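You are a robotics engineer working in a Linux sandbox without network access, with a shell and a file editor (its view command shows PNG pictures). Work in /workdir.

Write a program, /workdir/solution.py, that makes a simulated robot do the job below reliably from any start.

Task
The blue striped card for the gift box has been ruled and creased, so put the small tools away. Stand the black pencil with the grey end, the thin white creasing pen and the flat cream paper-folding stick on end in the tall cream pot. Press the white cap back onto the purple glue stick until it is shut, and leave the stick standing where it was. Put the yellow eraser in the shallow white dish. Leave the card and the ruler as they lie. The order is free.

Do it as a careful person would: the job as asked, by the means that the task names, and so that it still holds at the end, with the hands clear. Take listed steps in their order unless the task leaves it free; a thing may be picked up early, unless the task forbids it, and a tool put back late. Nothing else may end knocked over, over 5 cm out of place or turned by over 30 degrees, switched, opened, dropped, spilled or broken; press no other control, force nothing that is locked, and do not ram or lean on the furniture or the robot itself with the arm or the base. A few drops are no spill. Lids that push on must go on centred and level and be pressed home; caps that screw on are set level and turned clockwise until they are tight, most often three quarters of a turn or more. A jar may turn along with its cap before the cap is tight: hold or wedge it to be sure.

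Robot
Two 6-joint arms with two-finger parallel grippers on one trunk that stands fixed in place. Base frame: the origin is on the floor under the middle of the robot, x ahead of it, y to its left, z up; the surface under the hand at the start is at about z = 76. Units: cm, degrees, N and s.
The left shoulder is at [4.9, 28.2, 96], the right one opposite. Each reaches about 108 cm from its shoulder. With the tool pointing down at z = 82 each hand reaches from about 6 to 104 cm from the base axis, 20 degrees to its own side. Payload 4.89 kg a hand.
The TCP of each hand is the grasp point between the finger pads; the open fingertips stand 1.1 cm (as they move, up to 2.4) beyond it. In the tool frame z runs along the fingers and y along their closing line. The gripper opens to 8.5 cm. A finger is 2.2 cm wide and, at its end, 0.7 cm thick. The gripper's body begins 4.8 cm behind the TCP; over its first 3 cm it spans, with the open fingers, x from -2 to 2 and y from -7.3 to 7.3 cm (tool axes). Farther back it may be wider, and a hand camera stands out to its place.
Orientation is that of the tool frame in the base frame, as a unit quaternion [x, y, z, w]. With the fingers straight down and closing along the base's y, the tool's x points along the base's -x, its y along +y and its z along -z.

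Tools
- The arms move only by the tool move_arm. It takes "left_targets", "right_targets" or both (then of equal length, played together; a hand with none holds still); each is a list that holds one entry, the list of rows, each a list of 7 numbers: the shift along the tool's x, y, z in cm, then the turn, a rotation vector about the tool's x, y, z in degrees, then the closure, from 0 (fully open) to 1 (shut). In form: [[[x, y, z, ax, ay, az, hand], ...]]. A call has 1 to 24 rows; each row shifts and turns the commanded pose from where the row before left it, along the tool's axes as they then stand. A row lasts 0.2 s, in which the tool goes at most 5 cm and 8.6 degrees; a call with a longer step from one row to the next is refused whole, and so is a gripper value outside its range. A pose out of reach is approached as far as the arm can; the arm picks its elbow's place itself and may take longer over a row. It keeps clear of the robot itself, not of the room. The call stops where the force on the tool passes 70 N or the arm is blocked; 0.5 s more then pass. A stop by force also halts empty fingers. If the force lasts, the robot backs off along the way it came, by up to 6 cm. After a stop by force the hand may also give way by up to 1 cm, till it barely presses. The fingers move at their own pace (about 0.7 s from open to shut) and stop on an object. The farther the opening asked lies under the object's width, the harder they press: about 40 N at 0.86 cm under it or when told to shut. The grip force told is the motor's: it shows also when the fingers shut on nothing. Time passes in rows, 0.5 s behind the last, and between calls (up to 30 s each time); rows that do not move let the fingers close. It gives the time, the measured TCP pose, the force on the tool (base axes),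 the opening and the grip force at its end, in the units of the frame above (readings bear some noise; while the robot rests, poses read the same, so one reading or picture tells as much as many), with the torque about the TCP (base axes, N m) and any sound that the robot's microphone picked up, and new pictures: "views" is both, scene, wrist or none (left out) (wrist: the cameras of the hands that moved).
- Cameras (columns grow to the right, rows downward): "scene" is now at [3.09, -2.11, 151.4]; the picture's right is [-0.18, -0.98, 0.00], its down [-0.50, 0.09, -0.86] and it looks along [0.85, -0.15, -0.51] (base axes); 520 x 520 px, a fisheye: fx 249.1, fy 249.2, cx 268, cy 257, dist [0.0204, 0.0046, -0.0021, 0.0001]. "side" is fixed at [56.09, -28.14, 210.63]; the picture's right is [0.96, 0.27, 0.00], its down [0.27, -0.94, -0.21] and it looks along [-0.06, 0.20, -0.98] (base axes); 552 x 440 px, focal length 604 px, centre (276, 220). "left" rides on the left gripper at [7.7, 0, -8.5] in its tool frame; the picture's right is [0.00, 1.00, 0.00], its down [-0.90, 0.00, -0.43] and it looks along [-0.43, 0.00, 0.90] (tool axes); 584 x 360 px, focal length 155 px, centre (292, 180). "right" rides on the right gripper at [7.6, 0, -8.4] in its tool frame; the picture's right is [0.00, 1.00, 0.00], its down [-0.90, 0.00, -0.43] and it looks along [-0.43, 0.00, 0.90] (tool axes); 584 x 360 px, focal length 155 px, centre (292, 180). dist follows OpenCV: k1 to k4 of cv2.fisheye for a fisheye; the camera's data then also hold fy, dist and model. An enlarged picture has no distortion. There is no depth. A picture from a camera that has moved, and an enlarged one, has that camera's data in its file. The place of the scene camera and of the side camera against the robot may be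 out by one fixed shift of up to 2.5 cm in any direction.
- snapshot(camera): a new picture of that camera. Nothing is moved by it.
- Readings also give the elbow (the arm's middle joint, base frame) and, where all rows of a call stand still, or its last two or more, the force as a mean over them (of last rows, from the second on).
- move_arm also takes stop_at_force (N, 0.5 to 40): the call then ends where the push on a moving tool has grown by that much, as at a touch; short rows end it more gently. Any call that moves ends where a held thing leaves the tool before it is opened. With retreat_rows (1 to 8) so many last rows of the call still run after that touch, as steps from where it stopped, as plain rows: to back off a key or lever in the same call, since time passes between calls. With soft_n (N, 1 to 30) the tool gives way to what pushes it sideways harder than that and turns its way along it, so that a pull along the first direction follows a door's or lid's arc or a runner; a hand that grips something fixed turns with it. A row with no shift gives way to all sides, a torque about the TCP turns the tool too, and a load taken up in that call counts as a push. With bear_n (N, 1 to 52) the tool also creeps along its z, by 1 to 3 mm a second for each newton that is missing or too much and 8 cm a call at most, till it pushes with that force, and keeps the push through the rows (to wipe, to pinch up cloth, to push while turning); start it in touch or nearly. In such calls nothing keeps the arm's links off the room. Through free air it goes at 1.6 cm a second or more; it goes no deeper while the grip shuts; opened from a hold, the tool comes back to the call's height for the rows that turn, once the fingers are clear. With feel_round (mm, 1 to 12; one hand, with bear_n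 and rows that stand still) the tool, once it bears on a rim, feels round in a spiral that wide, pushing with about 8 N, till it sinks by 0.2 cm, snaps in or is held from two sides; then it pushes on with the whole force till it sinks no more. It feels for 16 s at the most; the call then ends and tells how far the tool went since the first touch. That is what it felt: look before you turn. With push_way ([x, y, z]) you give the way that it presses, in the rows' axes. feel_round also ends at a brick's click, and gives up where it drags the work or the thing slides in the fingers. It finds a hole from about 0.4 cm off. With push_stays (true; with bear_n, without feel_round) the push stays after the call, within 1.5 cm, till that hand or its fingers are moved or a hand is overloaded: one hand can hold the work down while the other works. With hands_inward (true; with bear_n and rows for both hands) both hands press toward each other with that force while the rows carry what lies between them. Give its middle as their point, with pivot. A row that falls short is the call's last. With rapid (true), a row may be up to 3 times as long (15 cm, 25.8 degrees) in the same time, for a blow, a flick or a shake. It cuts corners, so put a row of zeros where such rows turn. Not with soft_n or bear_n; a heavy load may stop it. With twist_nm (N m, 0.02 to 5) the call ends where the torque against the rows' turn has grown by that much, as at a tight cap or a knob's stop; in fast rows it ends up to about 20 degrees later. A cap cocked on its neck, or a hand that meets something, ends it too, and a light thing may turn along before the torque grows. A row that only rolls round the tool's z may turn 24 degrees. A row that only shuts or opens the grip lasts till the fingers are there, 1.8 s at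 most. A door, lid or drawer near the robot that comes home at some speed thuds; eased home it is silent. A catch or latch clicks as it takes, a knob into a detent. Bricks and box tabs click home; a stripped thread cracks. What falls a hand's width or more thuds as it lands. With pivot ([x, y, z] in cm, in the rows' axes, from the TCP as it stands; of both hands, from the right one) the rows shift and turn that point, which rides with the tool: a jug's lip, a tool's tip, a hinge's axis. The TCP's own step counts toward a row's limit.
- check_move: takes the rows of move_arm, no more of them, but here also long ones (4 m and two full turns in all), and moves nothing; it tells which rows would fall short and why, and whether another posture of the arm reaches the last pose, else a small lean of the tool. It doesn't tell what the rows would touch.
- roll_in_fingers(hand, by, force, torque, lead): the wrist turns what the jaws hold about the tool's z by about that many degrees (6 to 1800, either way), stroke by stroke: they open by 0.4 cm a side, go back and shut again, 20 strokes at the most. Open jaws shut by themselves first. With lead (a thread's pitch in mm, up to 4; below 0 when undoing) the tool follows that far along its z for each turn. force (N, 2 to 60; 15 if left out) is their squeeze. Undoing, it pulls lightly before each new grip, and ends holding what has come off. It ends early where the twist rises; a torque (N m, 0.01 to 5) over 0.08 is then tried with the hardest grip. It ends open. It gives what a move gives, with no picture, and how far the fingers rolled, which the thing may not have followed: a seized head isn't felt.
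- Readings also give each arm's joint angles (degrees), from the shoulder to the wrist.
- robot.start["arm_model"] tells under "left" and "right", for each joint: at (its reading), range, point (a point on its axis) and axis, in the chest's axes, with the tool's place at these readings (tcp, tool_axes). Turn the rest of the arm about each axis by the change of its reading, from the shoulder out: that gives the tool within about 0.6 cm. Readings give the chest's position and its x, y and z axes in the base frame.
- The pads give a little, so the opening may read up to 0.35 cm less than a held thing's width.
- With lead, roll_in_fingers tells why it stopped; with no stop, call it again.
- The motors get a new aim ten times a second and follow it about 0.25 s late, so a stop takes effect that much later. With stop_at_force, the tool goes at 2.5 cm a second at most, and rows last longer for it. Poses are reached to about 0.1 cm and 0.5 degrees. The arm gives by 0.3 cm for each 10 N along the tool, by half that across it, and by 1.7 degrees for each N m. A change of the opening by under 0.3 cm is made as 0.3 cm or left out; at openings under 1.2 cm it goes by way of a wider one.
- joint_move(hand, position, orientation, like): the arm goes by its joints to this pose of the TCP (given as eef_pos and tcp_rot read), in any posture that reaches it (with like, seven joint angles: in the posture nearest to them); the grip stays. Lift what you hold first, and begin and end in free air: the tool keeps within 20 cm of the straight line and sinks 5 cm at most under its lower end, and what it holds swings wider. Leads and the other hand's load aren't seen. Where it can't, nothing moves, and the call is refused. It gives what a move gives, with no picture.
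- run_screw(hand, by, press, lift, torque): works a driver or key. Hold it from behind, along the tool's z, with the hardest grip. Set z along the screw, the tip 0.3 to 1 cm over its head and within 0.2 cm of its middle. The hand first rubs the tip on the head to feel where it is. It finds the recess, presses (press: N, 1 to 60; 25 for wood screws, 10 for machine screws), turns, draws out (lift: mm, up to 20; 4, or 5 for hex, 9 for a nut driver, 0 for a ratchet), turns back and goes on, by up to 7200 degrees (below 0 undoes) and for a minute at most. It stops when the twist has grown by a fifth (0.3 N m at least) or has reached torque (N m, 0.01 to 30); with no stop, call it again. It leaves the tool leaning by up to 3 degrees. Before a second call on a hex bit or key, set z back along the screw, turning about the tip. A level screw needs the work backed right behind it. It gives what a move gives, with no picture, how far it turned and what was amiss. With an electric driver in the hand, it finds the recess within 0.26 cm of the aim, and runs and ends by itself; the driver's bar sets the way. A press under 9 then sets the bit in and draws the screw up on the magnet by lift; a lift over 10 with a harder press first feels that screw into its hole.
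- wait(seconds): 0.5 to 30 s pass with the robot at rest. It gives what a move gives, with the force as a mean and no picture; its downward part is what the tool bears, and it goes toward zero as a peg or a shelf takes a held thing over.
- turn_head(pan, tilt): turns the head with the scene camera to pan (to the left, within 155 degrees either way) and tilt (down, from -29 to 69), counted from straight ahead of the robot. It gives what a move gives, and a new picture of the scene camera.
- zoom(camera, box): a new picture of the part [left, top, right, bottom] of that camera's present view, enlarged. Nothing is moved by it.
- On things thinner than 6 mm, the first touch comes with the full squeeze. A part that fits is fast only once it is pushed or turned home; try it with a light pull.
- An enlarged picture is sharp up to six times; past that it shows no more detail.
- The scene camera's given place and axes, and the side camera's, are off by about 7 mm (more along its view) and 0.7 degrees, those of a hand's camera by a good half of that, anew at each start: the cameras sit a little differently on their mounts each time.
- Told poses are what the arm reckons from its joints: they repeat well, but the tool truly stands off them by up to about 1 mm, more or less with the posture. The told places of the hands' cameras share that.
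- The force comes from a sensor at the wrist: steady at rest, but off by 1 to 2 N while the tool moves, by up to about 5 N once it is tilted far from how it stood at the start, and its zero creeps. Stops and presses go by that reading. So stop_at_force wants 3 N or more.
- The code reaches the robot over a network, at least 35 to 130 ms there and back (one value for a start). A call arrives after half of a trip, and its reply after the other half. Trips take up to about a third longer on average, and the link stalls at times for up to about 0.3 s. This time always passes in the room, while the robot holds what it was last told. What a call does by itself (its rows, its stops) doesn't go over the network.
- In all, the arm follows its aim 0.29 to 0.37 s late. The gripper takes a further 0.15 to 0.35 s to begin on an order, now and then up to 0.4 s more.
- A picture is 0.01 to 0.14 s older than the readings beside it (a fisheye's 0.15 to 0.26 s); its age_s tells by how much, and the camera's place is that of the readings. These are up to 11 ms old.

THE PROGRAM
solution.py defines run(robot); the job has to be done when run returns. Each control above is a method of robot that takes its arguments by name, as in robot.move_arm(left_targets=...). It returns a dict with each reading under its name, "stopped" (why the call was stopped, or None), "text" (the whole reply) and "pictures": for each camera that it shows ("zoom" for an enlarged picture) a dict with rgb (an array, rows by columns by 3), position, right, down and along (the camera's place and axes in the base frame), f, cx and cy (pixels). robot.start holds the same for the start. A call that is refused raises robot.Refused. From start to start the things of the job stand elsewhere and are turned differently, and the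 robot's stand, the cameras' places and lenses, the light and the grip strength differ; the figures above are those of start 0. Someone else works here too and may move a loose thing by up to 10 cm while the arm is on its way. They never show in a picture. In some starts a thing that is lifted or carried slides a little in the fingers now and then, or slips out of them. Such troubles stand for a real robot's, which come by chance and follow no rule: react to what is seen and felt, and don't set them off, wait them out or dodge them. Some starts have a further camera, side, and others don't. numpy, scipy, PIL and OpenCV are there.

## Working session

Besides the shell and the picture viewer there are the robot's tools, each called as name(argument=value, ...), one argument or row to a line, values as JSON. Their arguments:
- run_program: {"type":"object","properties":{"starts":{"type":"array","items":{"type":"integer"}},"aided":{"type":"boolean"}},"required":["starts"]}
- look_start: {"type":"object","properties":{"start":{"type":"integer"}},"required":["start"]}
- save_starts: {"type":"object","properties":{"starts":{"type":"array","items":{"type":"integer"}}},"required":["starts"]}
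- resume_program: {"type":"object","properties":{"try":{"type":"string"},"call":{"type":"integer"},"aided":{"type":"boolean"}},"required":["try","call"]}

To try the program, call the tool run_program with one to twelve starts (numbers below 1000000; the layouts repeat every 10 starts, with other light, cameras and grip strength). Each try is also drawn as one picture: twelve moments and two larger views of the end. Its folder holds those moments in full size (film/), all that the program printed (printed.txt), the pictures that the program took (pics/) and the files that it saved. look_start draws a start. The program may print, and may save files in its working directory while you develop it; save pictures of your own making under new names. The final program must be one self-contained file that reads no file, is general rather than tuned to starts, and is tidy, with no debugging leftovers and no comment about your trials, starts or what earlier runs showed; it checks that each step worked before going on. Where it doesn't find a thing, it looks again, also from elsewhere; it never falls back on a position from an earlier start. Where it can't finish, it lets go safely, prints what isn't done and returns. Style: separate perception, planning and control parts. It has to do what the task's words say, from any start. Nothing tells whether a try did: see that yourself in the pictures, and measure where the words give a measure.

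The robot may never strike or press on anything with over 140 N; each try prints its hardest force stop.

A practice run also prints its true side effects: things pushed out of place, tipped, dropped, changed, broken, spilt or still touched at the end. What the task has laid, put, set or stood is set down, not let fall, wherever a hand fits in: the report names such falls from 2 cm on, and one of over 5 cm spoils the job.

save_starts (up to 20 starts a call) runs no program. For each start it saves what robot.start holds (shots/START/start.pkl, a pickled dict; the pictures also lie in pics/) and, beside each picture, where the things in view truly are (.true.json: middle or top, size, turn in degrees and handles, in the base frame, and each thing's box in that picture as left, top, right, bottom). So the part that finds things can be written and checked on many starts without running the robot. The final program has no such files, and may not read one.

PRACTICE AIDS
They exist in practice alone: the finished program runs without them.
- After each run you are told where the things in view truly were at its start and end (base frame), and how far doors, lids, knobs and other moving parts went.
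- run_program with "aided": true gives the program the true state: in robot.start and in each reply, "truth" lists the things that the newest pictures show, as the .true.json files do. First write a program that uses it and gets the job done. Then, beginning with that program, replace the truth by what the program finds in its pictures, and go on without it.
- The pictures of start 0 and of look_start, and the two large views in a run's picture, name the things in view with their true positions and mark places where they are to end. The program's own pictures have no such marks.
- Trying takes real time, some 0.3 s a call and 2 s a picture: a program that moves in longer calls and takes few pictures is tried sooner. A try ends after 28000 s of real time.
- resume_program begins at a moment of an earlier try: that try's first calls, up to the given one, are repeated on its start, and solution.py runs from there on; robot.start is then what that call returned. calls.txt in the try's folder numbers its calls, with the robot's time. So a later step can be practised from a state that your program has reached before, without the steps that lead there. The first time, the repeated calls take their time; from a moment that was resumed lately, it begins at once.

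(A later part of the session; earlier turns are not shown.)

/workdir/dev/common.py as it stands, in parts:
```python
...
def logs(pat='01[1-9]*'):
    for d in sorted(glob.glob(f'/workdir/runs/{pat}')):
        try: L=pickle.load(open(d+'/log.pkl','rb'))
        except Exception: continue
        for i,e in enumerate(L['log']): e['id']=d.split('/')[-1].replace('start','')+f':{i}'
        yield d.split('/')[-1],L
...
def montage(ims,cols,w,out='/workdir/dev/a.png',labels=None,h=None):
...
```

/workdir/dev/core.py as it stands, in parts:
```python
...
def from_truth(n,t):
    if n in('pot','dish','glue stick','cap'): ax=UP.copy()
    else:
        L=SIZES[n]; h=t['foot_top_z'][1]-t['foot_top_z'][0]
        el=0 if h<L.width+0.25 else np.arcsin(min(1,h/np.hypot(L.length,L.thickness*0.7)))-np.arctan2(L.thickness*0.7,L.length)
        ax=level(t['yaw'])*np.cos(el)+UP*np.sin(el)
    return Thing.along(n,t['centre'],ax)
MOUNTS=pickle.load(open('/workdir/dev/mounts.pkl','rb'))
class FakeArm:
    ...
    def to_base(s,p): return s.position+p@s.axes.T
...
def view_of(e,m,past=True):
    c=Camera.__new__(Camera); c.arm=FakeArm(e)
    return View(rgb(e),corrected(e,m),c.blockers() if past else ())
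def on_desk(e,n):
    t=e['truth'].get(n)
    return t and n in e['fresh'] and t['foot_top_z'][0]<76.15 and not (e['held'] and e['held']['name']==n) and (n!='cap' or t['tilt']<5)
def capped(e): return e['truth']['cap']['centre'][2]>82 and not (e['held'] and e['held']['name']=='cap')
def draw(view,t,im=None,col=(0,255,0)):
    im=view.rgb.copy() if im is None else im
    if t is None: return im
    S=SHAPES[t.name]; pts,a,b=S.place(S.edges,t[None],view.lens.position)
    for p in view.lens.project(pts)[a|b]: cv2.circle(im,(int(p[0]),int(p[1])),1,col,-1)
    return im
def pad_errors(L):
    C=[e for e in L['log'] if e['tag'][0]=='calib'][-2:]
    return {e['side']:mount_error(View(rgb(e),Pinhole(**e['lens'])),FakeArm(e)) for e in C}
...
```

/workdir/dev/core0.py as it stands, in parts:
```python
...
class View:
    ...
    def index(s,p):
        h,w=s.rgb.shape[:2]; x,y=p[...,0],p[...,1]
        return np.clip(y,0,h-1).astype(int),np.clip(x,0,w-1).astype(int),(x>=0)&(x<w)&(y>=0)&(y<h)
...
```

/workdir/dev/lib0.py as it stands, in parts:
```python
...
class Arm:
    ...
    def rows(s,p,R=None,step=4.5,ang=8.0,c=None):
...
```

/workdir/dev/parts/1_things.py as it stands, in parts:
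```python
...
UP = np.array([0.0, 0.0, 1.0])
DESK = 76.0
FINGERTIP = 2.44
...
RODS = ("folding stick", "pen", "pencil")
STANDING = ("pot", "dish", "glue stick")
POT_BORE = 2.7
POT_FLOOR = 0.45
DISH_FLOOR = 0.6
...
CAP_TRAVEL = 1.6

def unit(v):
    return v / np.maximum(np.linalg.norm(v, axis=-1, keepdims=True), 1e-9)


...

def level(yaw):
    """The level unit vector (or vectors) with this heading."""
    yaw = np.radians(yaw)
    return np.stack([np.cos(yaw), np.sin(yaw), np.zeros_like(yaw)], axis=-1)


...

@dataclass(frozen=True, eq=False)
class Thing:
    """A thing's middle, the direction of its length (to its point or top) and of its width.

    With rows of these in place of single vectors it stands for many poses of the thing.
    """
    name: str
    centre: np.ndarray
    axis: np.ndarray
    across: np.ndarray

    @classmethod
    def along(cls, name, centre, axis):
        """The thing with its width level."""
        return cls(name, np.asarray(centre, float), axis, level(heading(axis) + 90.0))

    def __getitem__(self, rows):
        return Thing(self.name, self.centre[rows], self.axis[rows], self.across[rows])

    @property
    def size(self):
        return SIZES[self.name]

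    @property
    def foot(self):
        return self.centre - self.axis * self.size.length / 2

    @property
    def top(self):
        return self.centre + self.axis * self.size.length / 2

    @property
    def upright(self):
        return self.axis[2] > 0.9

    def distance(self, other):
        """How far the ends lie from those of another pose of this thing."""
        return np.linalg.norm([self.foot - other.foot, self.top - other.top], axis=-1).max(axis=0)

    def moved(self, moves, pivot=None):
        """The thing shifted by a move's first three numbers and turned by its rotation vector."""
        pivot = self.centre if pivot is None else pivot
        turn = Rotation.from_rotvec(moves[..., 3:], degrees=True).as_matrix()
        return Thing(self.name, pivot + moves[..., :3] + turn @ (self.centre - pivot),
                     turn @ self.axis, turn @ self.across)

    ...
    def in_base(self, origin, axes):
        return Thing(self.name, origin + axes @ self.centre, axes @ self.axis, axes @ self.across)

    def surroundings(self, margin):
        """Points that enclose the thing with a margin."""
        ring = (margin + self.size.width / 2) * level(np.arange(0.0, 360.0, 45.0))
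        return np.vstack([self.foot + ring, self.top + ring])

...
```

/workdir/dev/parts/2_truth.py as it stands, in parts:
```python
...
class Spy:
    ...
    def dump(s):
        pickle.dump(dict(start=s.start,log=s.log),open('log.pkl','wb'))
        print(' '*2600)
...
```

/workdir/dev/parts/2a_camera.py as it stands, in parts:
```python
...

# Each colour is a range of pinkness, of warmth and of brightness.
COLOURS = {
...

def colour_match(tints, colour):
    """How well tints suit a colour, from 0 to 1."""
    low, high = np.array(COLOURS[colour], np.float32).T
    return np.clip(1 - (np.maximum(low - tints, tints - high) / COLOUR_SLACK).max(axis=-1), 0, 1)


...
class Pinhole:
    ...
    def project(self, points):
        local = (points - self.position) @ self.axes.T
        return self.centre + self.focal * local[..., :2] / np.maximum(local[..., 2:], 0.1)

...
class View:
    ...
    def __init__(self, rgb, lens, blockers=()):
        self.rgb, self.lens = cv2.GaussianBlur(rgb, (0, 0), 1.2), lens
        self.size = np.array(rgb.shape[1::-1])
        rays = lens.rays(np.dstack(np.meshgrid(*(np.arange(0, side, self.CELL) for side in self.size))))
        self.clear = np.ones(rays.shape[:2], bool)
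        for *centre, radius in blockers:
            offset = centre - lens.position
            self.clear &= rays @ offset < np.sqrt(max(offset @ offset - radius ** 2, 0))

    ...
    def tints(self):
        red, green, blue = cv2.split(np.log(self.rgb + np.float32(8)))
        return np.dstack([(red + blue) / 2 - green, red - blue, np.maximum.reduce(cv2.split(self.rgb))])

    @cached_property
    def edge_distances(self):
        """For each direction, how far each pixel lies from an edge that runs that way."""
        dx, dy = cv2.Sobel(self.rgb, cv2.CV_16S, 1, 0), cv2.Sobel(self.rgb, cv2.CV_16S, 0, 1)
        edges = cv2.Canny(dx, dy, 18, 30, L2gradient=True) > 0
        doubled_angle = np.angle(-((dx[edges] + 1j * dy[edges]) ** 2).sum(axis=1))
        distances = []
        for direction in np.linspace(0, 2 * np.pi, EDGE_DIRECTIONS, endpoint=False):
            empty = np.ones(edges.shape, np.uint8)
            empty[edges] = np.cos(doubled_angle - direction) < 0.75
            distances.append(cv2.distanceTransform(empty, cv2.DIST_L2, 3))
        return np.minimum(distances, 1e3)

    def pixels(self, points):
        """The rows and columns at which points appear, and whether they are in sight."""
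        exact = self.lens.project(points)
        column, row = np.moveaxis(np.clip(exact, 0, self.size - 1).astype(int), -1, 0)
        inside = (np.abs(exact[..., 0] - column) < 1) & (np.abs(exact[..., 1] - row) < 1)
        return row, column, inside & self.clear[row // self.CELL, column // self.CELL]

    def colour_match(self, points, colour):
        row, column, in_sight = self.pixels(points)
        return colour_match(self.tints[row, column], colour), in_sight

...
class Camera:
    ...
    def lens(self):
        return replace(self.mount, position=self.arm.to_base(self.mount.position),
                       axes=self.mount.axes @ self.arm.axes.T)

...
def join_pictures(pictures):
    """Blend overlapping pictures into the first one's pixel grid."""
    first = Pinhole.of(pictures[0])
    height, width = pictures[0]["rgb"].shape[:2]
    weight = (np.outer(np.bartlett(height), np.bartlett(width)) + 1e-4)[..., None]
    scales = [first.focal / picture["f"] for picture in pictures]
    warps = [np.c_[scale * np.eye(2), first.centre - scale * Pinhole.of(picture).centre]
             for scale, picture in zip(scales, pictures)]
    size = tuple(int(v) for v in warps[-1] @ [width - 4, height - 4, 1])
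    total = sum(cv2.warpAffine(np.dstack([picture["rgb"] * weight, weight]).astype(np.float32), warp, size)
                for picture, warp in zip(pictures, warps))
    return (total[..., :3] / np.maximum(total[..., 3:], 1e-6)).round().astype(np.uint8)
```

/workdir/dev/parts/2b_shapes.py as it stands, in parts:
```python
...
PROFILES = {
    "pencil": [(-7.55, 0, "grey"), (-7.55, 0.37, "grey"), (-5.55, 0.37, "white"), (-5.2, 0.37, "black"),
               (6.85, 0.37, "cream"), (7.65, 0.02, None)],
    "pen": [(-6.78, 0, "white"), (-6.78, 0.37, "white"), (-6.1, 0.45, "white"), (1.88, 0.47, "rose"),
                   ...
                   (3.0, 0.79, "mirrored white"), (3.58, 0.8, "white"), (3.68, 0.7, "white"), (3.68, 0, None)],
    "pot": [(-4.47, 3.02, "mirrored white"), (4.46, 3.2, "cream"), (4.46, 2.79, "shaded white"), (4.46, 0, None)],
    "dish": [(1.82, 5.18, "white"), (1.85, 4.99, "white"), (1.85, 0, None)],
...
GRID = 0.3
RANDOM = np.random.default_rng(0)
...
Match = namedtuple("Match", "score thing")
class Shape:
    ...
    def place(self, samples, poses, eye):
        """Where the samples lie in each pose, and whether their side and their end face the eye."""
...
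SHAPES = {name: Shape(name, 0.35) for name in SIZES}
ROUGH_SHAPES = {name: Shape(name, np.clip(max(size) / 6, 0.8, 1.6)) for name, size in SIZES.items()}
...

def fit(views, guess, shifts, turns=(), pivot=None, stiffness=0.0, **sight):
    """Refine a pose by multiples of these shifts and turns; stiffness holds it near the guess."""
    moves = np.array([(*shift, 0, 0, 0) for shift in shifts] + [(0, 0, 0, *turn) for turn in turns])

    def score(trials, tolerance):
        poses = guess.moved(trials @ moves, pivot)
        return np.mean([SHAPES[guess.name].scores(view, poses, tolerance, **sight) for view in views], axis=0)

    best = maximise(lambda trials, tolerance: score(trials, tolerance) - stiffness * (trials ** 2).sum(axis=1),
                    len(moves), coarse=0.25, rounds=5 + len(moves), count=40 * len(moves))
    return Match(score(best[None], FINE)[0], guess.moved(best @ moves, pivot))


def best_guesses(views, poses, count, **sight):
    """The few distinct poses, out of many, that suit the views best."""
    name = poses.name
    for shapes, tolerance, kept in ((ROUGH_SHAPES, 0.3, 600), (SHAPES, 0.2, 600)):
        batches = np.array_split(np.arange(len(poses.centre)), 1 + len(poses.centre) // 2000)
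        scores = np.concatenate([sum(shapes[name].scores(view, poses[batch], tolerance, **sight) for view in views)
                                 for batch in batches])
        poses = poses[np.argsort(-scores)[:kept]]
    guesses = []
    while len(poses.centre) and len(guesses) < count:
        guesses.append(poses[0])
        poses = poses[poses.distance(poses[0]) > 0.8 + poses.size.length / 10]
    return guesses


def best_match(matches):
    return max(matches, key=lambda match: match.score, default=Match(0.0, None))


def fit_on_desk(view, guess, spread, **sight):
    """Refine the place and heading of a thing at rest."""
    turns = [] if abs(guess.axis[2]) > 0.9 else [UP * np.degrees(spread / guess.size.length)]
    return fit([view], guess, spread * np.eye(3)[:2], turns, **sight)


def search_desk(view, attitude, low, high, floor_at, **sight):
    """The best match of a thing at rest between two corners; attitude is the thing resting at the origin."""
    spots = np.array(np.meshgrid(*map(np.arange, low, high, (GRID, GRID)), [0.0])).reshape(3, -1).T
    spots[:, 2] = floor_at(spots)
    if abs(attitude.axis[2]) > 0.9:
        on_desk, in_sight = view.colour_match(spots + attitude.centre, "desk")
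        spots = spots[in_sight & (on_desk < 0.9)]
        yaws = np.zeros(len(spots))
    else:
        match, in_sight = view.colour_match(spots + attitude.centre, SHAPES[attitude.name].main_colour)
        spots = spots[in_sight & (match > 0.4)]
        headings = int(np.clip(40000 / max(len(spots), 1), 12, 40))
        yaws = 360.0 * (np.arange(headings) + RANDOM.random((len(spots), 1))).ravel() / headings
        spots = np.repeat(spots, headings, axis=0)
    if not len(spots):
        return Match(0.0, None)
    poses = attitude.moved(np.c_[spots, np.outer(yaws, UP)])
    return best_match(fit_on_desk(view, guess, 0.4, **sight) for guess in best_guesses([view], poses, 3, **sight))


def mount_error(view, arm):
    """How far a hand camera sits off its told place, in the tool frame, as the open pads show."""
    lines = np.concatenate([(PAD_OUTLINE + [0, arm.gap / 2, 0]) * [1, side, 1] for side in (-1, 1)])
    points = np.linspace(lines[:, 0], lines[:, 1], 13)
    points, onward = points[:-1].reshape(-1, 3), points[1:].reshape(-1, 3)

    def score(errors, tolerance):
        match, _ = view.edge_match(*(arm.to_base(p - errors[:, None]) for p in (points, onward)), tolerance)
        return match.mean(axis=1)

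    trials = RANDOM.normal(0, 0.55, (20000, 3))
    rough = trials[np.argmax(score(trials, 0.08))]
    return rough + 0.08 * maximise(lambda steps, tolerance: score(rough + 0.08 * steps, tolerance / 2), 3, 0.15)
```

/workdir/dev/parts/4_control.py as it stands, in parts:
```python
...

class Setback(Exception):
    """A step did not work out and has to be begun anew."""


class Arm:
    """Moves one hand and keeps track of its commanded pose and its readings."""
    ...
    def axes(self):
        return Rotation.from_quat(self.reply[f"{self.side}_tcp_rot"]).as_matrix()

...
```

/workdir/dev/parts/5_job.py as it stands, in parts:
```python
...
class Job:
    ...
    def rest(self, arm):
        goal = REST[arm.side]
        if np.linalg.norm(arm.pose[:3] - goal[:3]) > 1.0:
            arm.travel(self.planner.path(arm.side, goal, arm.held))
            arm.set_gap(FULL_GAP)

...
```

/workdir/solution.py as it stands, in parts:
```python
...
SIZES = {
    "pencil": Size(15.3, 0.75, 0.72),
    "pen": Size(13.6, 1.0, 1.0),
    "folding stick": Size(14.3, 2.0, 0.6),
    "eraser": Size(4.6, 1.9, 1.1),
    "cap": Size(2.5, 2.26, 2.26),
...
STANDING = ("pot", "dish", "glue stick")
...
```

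View /workdir/dev/a.png

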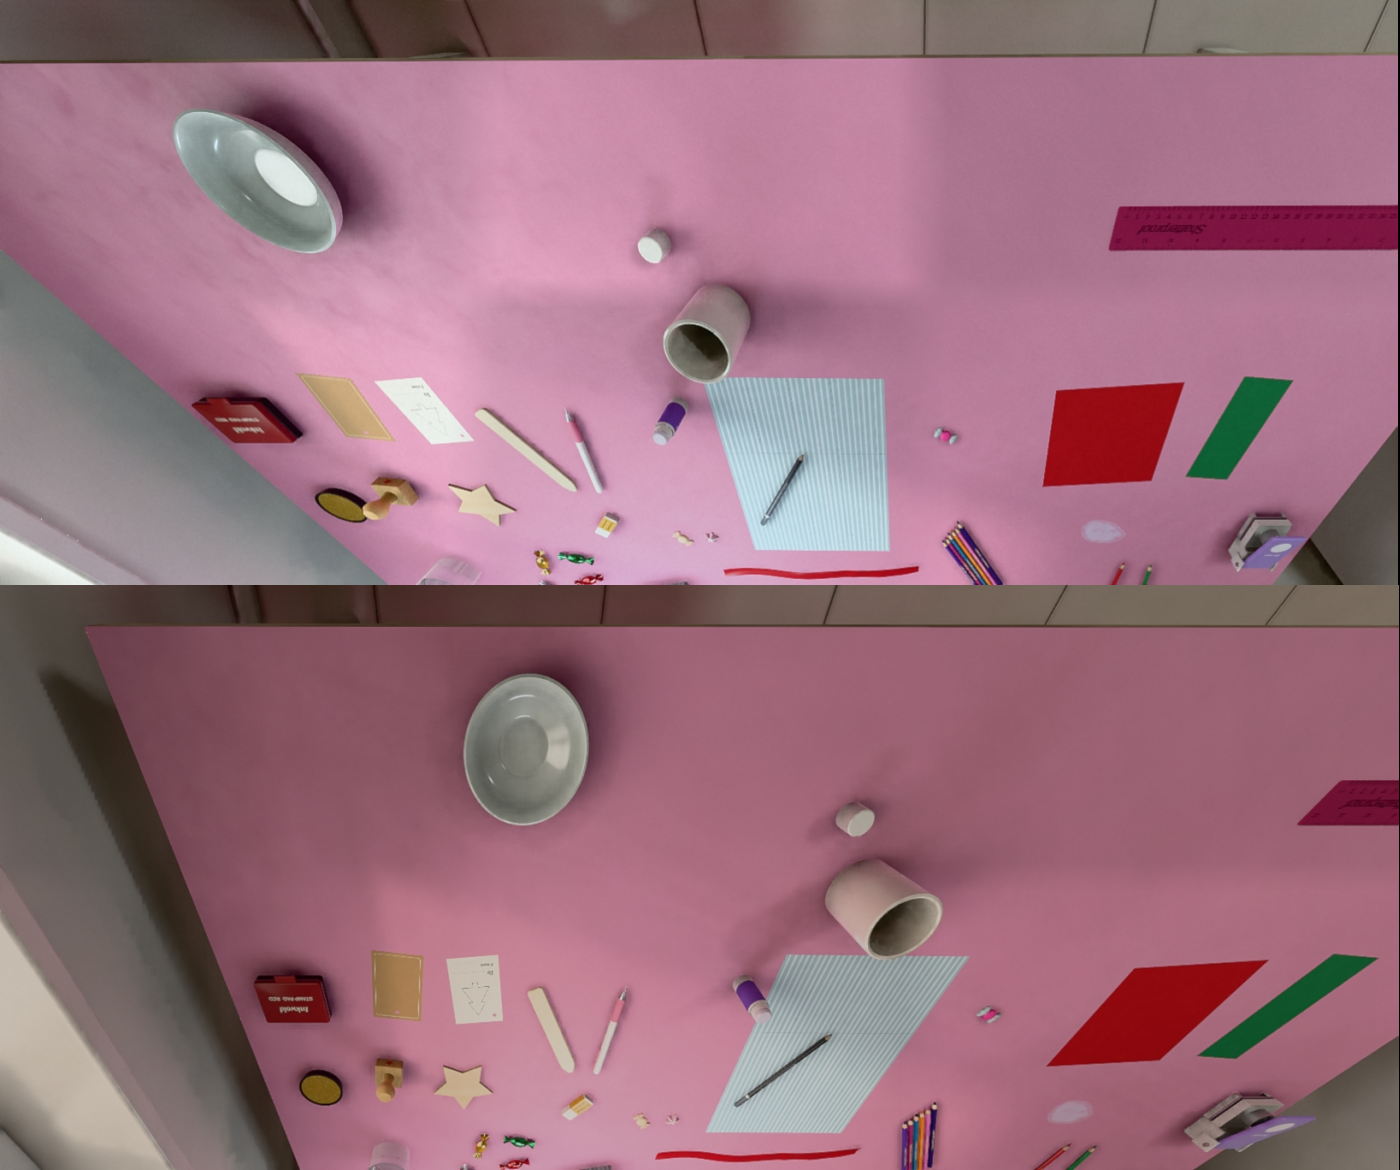

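```bash
cd /workdir/dev; python - <<'E'
import re
s=open('parts/2a_camera.py').read()
a=s.index('# Each colour is a range'); b=s.index('def colour_match(tints')
s=s[:a]+'''# Each colour is a range of pinkness, of warmth and of brightness against the surroundings.
COLOURS = {
    "white": ((-0.05, 0.07), (-0.07, 0.19), (-1.0, 3.0)),
    "cream": ((-0.05, 0.09), (0.07, 0.36), (-1.0, 3.0)),
    "mirrored white": ((-0.02, 0.17), (-0.04, 0.26), (-1.0, 3.0)),
    "shaded white": ((-0.13, 0.04), (0.0, 0.6), (-3.0, 0.0)),
    "yellow": ((-2.0, 0.03), (0.36, 4.0), (-1.0, 3.0)),
    "purple": ((0.27, 2.0), (-1.0, 0.03), (-1.2, 3.0)),
    "rose": ((0.24, 0.7), (0.19, 0.56), (-1.0, 3.0)),
    "grey": ((-0.06, 0.13), (-0.40, 0.14), (-3.0, 0.0)),
    "black": ((-0.06, 0.20), (-0.40, 0.20), (-3.0, -0.35)),
    "desk": ((0.16, 0.33), (0.08, 0.31), (-1.0, 3.0)),
    "card": ((-0.06, 0.01), (-0.22, -0.02), (-1.0, 3.0)),
}
COLOUR_SLACK = np.array([0.06, 0.08, 0.25], np.float32)


'''+s[b:]
s=s.replace('''        self.rgb, self.lens = cv2.GaussianBlur(rgb, (0, 0), 1.2), lens
''','''        self.rgb, self.lens = rgb, lens
''')
s=s.replace('''        red, green, blue = cv2.split(np.log(self.rgb + np.float32(8)))
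        return np.dstack([(red + blue) / 2 - green, red - blue, np.maximum.reduce(cv2.split(self.rgb))])
''','''        red, green, blue = cv2.split(np.log(cv2.GaussianBlur(self.rgb + np.float32(24), (0, 0), 0.8)))
        brightness = np.maximum.reduce([red, green, blue])
        return np.dstack([(red + blue) / 2 - green, red - blue, brightness - cv2.blur(brightness, (201, 201))])
''')
s=s.replace('''        dx, dy = cv2.Sobel(self.rgb, cv2.CV_16S, 1, 0), cv2.Sobel(self.rgb, cv2.CV_16S, 0, 1)
''','''        dx, dy = (cv2.Sobel(cv2.GaussianBlur(self.rgb, (0, 0), 1.2), cv2.CV_16S, *way) for way in ((1, 0), (0, 1)))
''')
open('parts/2a_camera.py','w').write(s)
E
cat > cols.py <<'E'
from core import *
D=[]
for run,L in logs(sys.argv[1]):
    m=pad_errors(L)
    for k,e in enumerate(L['log']):
        if e['tag'][0] not in('survey','measure','check','held') or e['tag'][0]=='check' and e['tag'][1] in STANDING and k%4: continue
        v=view_of(e,MOUNTS[run,e['side']][0] if (run,e['side']) in MOUNTS else m[e['side']],e['tag'][0]!='held')
        for n in (SIZES if e['tag'][0]=='survey' else [e['tag'][1]]):
            if e['tag'][0]=='held': t=Thing(**e['held']).in_base(*e['tool'][:2])
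            elif not on_desk(e,n) or n=='glue stick' and capped(e): continue
            else: t=from_truth(n,e['truth'][n])
            sc,f=fit_on_desk(v,t,0.15)
            if sc<0.3: continue
            S=SHAPES[n]
            for c,sm in S.patches.items():
                p,a,b=S.place(sm,f[None],v.lens.position); r,cc,ins=v.pixels(p[0]); ok=np.where(sm[:,4],b,a)[0]&ins
                D+=[(n+'/'+c,e['tag'][0],x) for x in v.tints[r,cc][ok]]
pickle.dump(D,open('/tmp/cols.pkl','wb'))
for k in sorted({d[0] for d in D}):
  for grp in(('survey',),('measure','check'),('held',)):
    P=np.array([d[2] for d in D if d[0]==k and d[1] in grp],float)
    if len(P)<20: continue
    mm=colour_match(P,k.split('/')[1]).mean()
    if mm<0.9 or 'black' in k: print(f'{k:28s}{grp[0]:8s}{mm:.2f}',*[np.percentile(P[:,i],[3,15,50,85,97]).round(2) for i in range(3)])
E
time python cols.py '01[12]*'
```

```text
dish/white                  measure 0.88 [-0.42 -0.04 -0.02 -0.    0.05] [-0.09 -0.06 -0.    0.1   1.23] [-0.78 -0.26  0.04  0.29  0.51]
folding stick/cream         held    0.89 [-0.05 -0.03 -0.01  0.06  0.13] [0.07 0.1  0.19 0.28 0.52] [-0.88 -0.34  0.01  0.15  0.37]
pen/white                   held    0.86 [-0.01  0.    0.02  0.07  0.17] [-0.07 -0.03  0.06  0.15  0.28] [-1.37 -0.45 -0.04  0.23  0.47]
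pencil/black                survey  0.91 [-0.02 -0.01  0.03  0.13  0.3 ] [-0.28 -0.18 -0.09  0.01  0.12] [-1.49 -1.27 -0.89 -0.53 -0.27]
pencil/black                measure 0.88 [-0.02  0.    0.04  0.14  0.32] [-0.44 -0.31 -0.12  0.    0.11] [-1.47 -1.29 -1.01 -0.61 -0.31]
pencil/black                held    0.70 [-0.01  0.02  0.1   0.31  0.47] [-0.37 -0.22 -0.    0.15  0.31] [-1.65 -1.42 -1.09 -0.61 -0.1 ]
pencil/cream                survey  0.46 [-0.01  0.    0.09  0.22  0.26] [-0.09  0.06  0.18  0.25  0.31] [-0.64 -0.47 -0.31 -0.15 -0.06]
pencil/cream                measure 0.55 [-0.01  0.01  0.09  0.22  0.27] [-0.1   0.07  0.19  0.27  0.32] [-0.6  -0.43 -0.21  0.02  0.4 ]
pencil/cream                held    0.81 [-0.    0.02  0.06  0.13  0.24] [0.06 0.11 0.21 0.31 0.42] [-0.87 -0.58 -0.15  0.42  0.64]
pencil/grey                 held    0.85 [-0.05 -0.02  0.02  0.09  0.13] [-0.47 -0.33 -0.09  0.02  0.11] [-1.63 -1.23 -0.56 -0.12  0.44]
pencil/white                survey  0.87 [-0.01 -0.01  0.01  0.02  0.05] [-0.13 -0.09 -0.06  0.    0.05] [-0.49 -0.37 -0.18 -0.04  0.08]
pencil/white                measure 0.86 [-0.01 -0.    0.01  0.03  0.07] [-0.13 -0.1  -0.06 -0.01  0.05] [-0.38 -0.26 -0.07  0.15  0.34]
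pencil/white                held    0.29 [-0.    0.01  0.04  0.11  0.18] [-0.32 -0.04  0.02  0.12  0.19] [-1.76 -1.61 -1.13  0.03  0.23]
pot/cream                   survey  0.83 [-0.02 -0.01  0.01  0.02  0.08] [-0.01  0.05  0.1   0.16  0.3 ] [-0.34 -0.05  0.08  0.21  0.26]
pot/cream                   measure 0.77 [-0.02 -0.01  0.    0.03  0.14] [-0.02  0.02  0.08  0.16  0.28] [-0.75 -0.08  0.16  0.48  0.65]
pot/mirrored white          survey  0.88 [0.03 0.06 0.12 0.18 0.23] [0.07 0.11 0.18 0.26 0.3 ] [-0.33 -0.15 -0.01  0.16  0.24]
pot/shaded white            measure 0.80 [-0.11 -0.06 -0.01  0.03  0.24] [0.02 0.11 0.24 0.43 0.6 ] [-1.3  -0.99 -0.39  0.04  0.24]
real	0m55.732s
user	0m51.871s
sys	0m3.835s
```

```bash
cd /workdir/dev; python - <<'E'
s=open('parts/2a_camera.py').read()
s=s.replace('''    "white": ((-0.05, 0.07), (-0.07, 0.19), (-1.0, 3.0)),
    "cream": ((-0.05, 0.09), (0.07, 0.36), (-1.0, 3.0)),
    "mirrored white": ((-0.02, 0.17), (-0.04, 0.26), (-1.0, 3.0)),''','''    "white": ((-0.05, 0.07), (-0.07, 0.19), (-1.3, 3.0)),
    "cream": ((-0.05, 0.09), (0.07, 0.36), (-1.3, 3.0)),
    "mirrored white": ((-0.02, 0.18), (-0.04, 0.26), (-1.3, 3.0)),''')
s=s.replace('"black": ((-0.06, 0.20), (-0.40, 0.20), (-3.0, -0.35))','"black": ((-0.06, 0.25), (-0.40, 0.20), (-3.0, -0.4))')
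s=s.replace("[width - 4, height - 4, 1]","[width - 8, height - 8, 1]")
open('parts/2a_camera.py','w').write(s)

s=open('parts/2b_shapes.py').read()
s=s.replace('''(-5.55, 0.37, "white"), (-5.2, 0.37, "black"),
               (6.85, 0.37, "cream"),''','''(-5.55, 0.37, None), (-5.2, 0.37, "black"),
               (6.85, 0.37, "mirrored white"),''').replace('(4.46, 3.2, "cream")','(4.46, 3.2, "white")')
a=s.index('def fit_on_desk'); b=s.index('def mount_error')
s=s[:a]+'''def fit_on_desk(view, guess, spread, **sight):
    """Refine the place and heading of a thing at rest."""
    turns = [] if abs(guess.axis[2]) > 0.9 else [UP * np.degrees(spread / guess.size.length)]
    return fit(view, guess, spread * np.eye(3)[:2], turns, **sight)


def attitudes(name):
    """The ways in which a thing may rest at the origin, the usual one first."""
    length, width, thickness = SIZES[name]
    lying, standing = Thing.along(name, thickness / 2 * UP, level(0.0)), Thing.along(name, length / 2 * UP, UP)
    if name == "cap":
        return [standing, replace(standing, axis=-UP), lying]
    if name == "eraser":
        return [lying, Thing(name, width / 2 * UP, level(0.0), UP)]
    return [standing if name in STANDING else lying]


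def likely_poses(view, attitude, spots):
    """Poses of a thing at those spots whose colour allows for it."""
    if abs(attitude.axis[2]) > 0.9:
        on_desk, in_sight = view.colour_match(spots + attitude.size.length * UP, "desk")
        spots = spots[in_sight & (on_desk < 0.9)]
        return attitude.moved(np.c_[spots, np.zeros_like(spots)])
    match, in_sight = view.colour_match(spots + attitude.centre, SHAPES[attitude.name].main_colour)
    spots = spots[in_sight & (match > 0.4) & (view.colour_match(spots + attitude.centre, "desk")[0] < 0.9)]
    headings = int(np.clip(40000 / max(len(spots), 1), 8, 40))
    yaws = 360.0 * (np.arange(headings) + RANDOM.random((len(spots), 1))).ravel() / headings
    return attitude.moved(np.c_[np.repeat(spots, headings, axis=0), np.outer(yaws, UP)])


def openness(view, thing):
    """The share of a thing's surroundings that is bare desk or card."""
    points = thing.surroundings(0.9)
    (desk, in_sight), (card, _) = view.colour_match(points, "desk"), view.colour_match(points, "card")
    return (np.maximum(desk, card) * in_sight).sum() / max(in_sight.sum(), 1)


def search_desk(view, name, spots, **sight):
    """The likeliest matches of a thing at rest on one of these spots."""
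    matches = []
    for rank, attitude in enumerate(attitudes(name)):
        for guess in best_guesses(view, likely_poses(view, attitude, spots), 2 if rank else 4, **sight):
            score, thing = fit_on_desk(view, guess, 0.4, **sight)
            matches.append(Match(score * (0.88 if rank else 1.0) * min(0.6 + openness(view, thing), 1.0), thing))
    return matches


def search_pot(view, rod, pot):
    """The best match of a rod that stands in the pot, the same way up as the given one."""
    def exposed(points, eye):
        share = (pot.top[2] - points[..., 2:]) / (eye[2] - points[..., 2:])
        at_rim = points + share * (eye - points) - pot.top
        return (share[..., 0] < 0) | (np.linalg.norm(at_rim, axis=-1) < POT_BORE)

    def spots(outward):
        radii = (POT_BORE - 0.3) * RANDOM.random((count, 1)) ** (1 / outward)
        return radii * level(RANDOM.uniform(0, 360, count))

    count, sense = 40000, np.sign(rod.axis[2])
    feet = pot.foot + POT_FLOOR * UP + spots(4)
    ways = unit(pot.top + spots(8) - feet)
    across = unit(np.cross(ways, level(RANDOM.uniform(0, 360, count))))
    poses = Thing(rod.name, feet + ways * rod.size.length / 2, sense * ways, across)
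    return best_match(fit(view, guess, 0.2 * np.eye(3)[:2], [*1.5 * np.eye(3)[:2], 12 * guess.axis],
                          stiffness=0.003, exposed=exposed) for guess in best_guesses(view, poses, 3, exposed=exposed))


def fit_in_hand(view, arm):
    """The best match of the held thing, which may have slid and swung between the pads."""
    guess, (x, y, z) = arm.held.in_base(arm.position, arm.axes), arm.axes.T
    grip, swing = arm.to_base([0, 0, FINGERTIP - 0.5]), np.degrees(0.25 / guess.size.length)
    freedom = dict(shifts=[0.2 * x, 0.1 * y, 0.15 * z], turns=[2 * swing * y, swing * np.cross(y, guess.axis) / 2],
                   pivot=grip, stiffness=0.004)
    near = fit(view, guess, **freedom)
    slips = RANDOM.normal(size=(20000, 3)) * RANDOM.uniform(0.2, 1.0, (20000, 1))
    poses = guess.moved(np.c_[slips[:, :2] @ [1.5 * x, z], np.outer(40 * slips[:, 2], y)], grip)
    far = best_match(fit(view, pose, **freedom) for pose in best_guesses(view, poses, 2))
    return far if far.score > 1.15 * near.score else near


'''+s[b:]
s=s.replace("def fit(views, guess","def fit(view, guess").replace('''        poses = guess.moved(trials @ moves, pivot)
        return np.mean([SHAPES[guess.name].scores(view, poses, tolerance, **sight) for view in views], axis=0)
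''','''        return SHAPES[guess.name].scores(view, guess.moved(trials @ moves, pivot), tolerance, **sight)
''')
a=s.index('def best_guesses'); b=s.index('def best_match')
s=s[:a]+'''def best_guesses(view, poses, count, **sight):
    """The few distinct poses, out of many, that suit the view best."""
    for shapes, tolerance in ((ROUGH_SHAPES, 0.3), (SHAPES, 0.2)):
        batches = np.array_split(np.arange(len(poses.centre)), 1 + len(poses.centre) // 2000)
        scores = [shapes[poses.name].scores(view, poses[batch], tolerance, **sight) for batch in batches]
        poses = poses[np.argsort(-np.concatenate(scores))[:600]]
    guesses = []
    while len(poses.centre) and len(guesses) < count:
        guesses.append(poses[0])
        poses = poses[poses.distance(poses[0]) > 0.8 + poses.size.length / 10]
    return guesses


'''+s[b:]
open('parts/2b_shapes.py','w').write(s)

s=open('parts/1_things.py').read()
a=s.index('@dataclass\nclass World')
s=s[:a]+'''@dataclass
class World:
    """What is known of the desk: its right edge, the job's things, and points that other things may fill."""
    right_edge: float = -55.0
    things: dict = field(default_factory=dict)
    clutter: np.ndarray = field(default_factory=lambda: np.zeros((0, 3)))

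    def __getitem__(self, name):
        if name not in self.things:
            raise Setback(f"the {name} has not been found")
        return self.things[name]

    def at_home(self, name):
        """Whether a thing is in or on the thing that it belongs to."""
        if name not in self.things or HOMES.get(name) not in self.things:
            return False
        thing, home = self[name], self[HOMES[name]]
        aside, height = np.linalg.norm((thing.centre - home.centre)[:2]), thing.centre[2] - DESK
        if name == "eraser":
            return aside < 3.5
        return aside < home.size.width / 2 and height > 5.0 and abs(thing.axis[2]) > 0.8

    def done(self, name):
        if name == "cap" and self.at_home(name):
            return self["glue stick"].top[2] - self[name].foot[2] > CAP_TRAVEL - 0.2
        return self.at_home(name)

    def place(self, thing):
        """Note a thing's pose; what is in it or on it goes along."""
        for name, home in HOMES.items():
            if home == thing.name and self.at_home(name):
                self.things[name] = replace(self[name], centre=self[name].centre + thing.centre - self[home].centre)
        self.things[thing.name] = thing

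    def resting_spots(self, low, high, spacing):
        """A grid of the points between two corners on which a thing can rest."""
        spots = grid(np.arange(low[0], high[0], spacing), np.arange(low[1], high[1], spacing), [DESK])
        if "dish" in self.things:
            spots[np.linalg.norm(spots - self["dish"].foot, axis=1) < 3.5, 2] += DISH_FLOOR
        return spots
'''
s=s.replace('STANDING = ("pot", "dish", "glue stick")\n','STANDING = ("pot", "dish", "glue stick")\nHOMES = {"cap": "glue stick", "eraser": "dish", **dict.fromkeys(RODS, "pot")}\n')
s=s.replace('''def unit(v):''','''class Setback(Exception):
    """A step did not work out and has to be begun anew."""


def unit(v):''',1)
s=s.replace('''def level(yaw):''','''def grid(*values):
    """All combinations of these values, as rows."""
    return np.stack(np.meshgrid(*values, indexing="ij"), axis=-1).reshape(-1, len(values)).astype(float)


def level(yaw):''',1)
open('parts/1_things.py','w').write(s)
E
cat > t_survey.py <<'E'
from core import *
R={n:[] for n in SIZES}; bad=[]
spots=World().resting_spots((28,-66),(104,60),GRID)
for run,L in logs(sys.argv[1]):
    m=pad_errors(L); S=[e for e in L['log'] if e['tag'][0]=='survey']
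    for first,E in ((1,S[:2]),(0,S[-2:])):
        V=[view_of(e,m[e['side']]) for e in E]; e=E[1]
        for n in SIZES:
            t0=time.process_time(); c=[]; kw=dict(least=0.8)
            if n=='glue stick' and capped(e): kw['exposed']=lambda p,eye:p[...,2]<DESK+5.7
            for v,o in (V,V[::-1]):
                for sc,t in sorted(search_desk(v,n,spots,**kw),key=lambda m:-m.score)[:2]:
                    s2=fit_on_desk(o,t,0.7,**kw).score; c.append(((2*sc+min(sc,s2))/3,sc,s2,t,v))
            dt=time.process_time()-t0
            t=from_truth(n,e['truth'][n]); there=bool(on_desk(e,n)) or n=='eraser'
            good=max([x for x in c if np.linalg.norm(x[3].centre-t.centre)<2.5]+[(0,0,0,None,V[0])],key=lambda x:x[0]); fal=max([x for x in c if np.linalg.norm(x[3].centre-t.centre)>=2.5]+[(0,0,0,None,V[0])],key=lambda x:x[0])
            d=good[3].distance(t) if good[3] else 0
            R[n].append((there,good[0],fal[0],d,dt))
            for x,ok,ce in ((good,there and (good[0]<0.5 or d>2),t.centre),(fal,fal[0]>0.45,fal[3] and fal[3].centre)):
                if ok:
                    v=x[4]; im=draw(v,x[3]); px,py=np.clip(v.lens.project(ce),90,v.size-90).astype(int); bad.append((im[py-60:py+60,px-90:px+90],f"{e['id']} {n[:6]} {'T' if x is good else 'F'} {x[1]:.2f} {x[2]:.2f} d{d:.1f}"))
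for n,r in R.items():
    r=np.array(r,float); ok=r[:,0]>0
    print(n,'true',np.sort(r[ok,1]).round(2),'false',np.sort(r[:,2])[-4:].round(2),'err',np.percentile(r[ok,3],[50,100]).round(2),'t',r[:,4].mean().round(2))
if bad: montage([b[0] for b in bad[:30]],5,300,labels=[b[1] for b in bad[:30]])
E
export OMP_NUM_THREADS=1 OPENBLAS_NUM_THREADS=1; time python t_survey.py '01[12]*'
```

```text
pencil true [0.69 0.72 0.77 0.77 0.77 0.78 0.8  0.82 0.84 0.85 0.88] false [0.52 0.52 0.53 0.58] err [0.44 0.74] t 1.32
pen true [0.55 0.56 0.68 0.69 0.72 0.73 0.76 0.77 0.77 0.78] false [0.51 0.52 0.53 0.57] err [0.37 0.77] t 1.52
folding stick true [0.61 0.65 0.65 0.69 0.73 0.76 0.77 0.77 0.78 0.78] false [0.52 0.53 0.54 0.63] err [0.37 1.17] t 1.43
eraser true [0.45 0.48 0.53 0.57 0.63 0.64 0.64 0.65 0.65 0.65 0.66 0.67 0.67 0.68
 0.69 0.69 0.7  0.71 0.74 0.75] false [0.3  0.31 0.32 0.4 ] err [0.8  1.29] t 1.42Traceback (most recent call last):
  File "/workdir/dev/t_survey.py", line 24, in <module>
    print(n,'true',np.sort(r[ok,1]).round(2),'false',np.sort(r[:,2])[-4:].round(2),'err',np.percentile(r[ok,3],[50,100]).round(2),'t',r[:,4].mean().round(2))
                                                                                         ~~~~~~~~~~~~~^^^^^^^^^^^^^^^^^^
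    return _quantile_unchecked(
        a, q, axis, out, overwrite_input, method, keepdims, weights)
    return _ureduce(a,
                    func=_quantile_ureduce_func,
    ...<5 lines>...
                    overwrite_input=overwrite_input,
                    method=method)
    r = func(a, **kwargs)
    result = _quantile(arr,
                       quantiles=q,
    ...<2 lines>...
                       out=out,
                       weights=wgt)
    slices_having_nans = np.isnan(arr[-1, ...])
                                  ~~~^^^^^^^^^
IndexError: index -1 is out of bounds for axis 0 with size 0

real	3m39.487s
user	3m35.673s
sys	0m3.544s
```

View /workdir/dev/a.png

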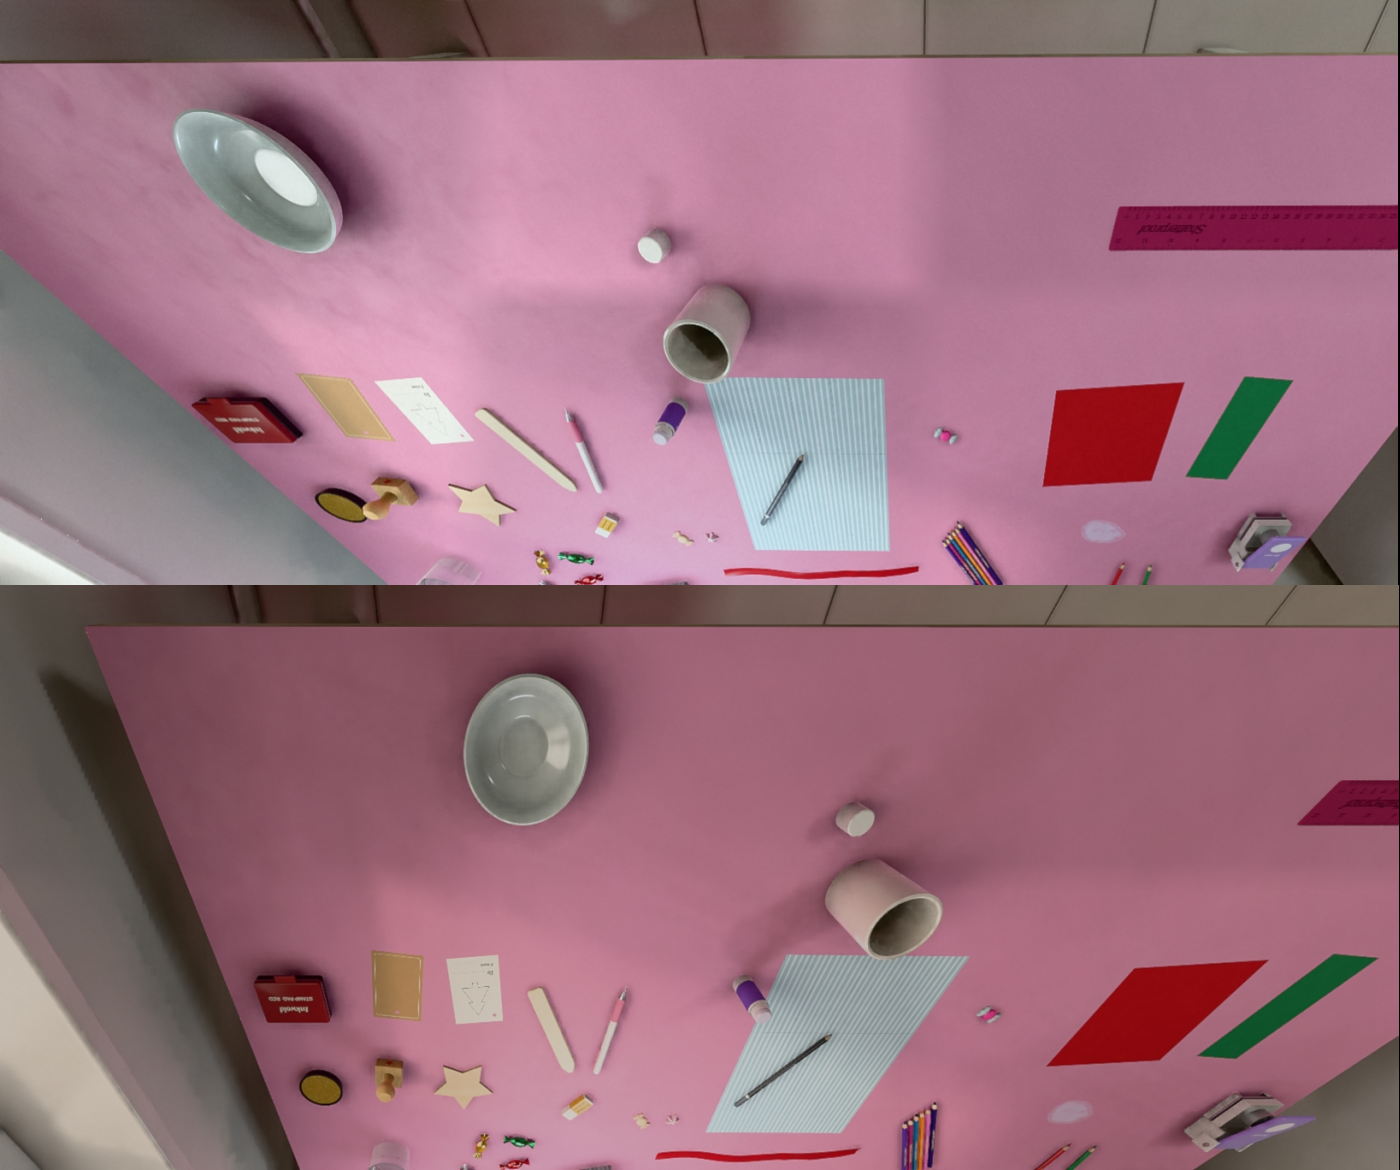

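```bash
cd /workdir/dev; python -c "
from core import *
for run,L in logs('012*5*'):
    e=L['log'][3]; print(e['truth']['cap'],e['fresh'])
    e=L['log'][-1]; print(e['truth']['cap'],e['truth']['pen'])
"
```

```text
{'name': 'glue stick cap', 'centre': [48.0, 5.0, 77.2], 'size': [2.3, 2.3, 2.5], 'yaw': -90.0, 'tilt': 0, 'foot_top_z': [76.0, 78.5]} {'dish', 'pen', 'pot', 'eraser', 'glue stick', 'pencil', 'folding stick'}
{'name': 'glue stick cap', 'centre': [66.0, 1.1, 83.1], 'size': [2.3, 2.3, 2.5], 'yaw': -90.0, 'tilt': 0, 'foot_top_z': [81.8, 84.3]} {'name': 'creasing pen', 'centre': [55.5, 10.9, 82.9], 'size': [13.6, 1.2, 1.0], 'yaw': -165.0, 'tilt': 74, 'foot_top_z': [76.3, 89.6]}
{'name': 'glue stick cap', 'centre': [48.0, 0.0, 77.2], 'size': [2.3, 2.3, 2.5], 'yaw': -90.0, 'tilt': 0, 'foot_top_z': [76.0, 78.5]} {'dish', 'pen', 'pot', 'eraser', 'glue stick', 'pencil', 'folding stick'}
{'name': 'glue stick cap', 'centre': [61.2, -2.4, 83.1], 'size': [2.3, 2.3, 2.5], 'yaw': -90.0, 'tilt': 0, 'foot_top_z': [81.8, 84.3]} {'name': 'creasing pen', 'centre': [68.0, -24.1, 83.1], 'size': [13.6, 1.2, 1.0], 'yaw': -32.0, 'tilt': 73, 'foot_top_z': [76.4, 89.7]}
```

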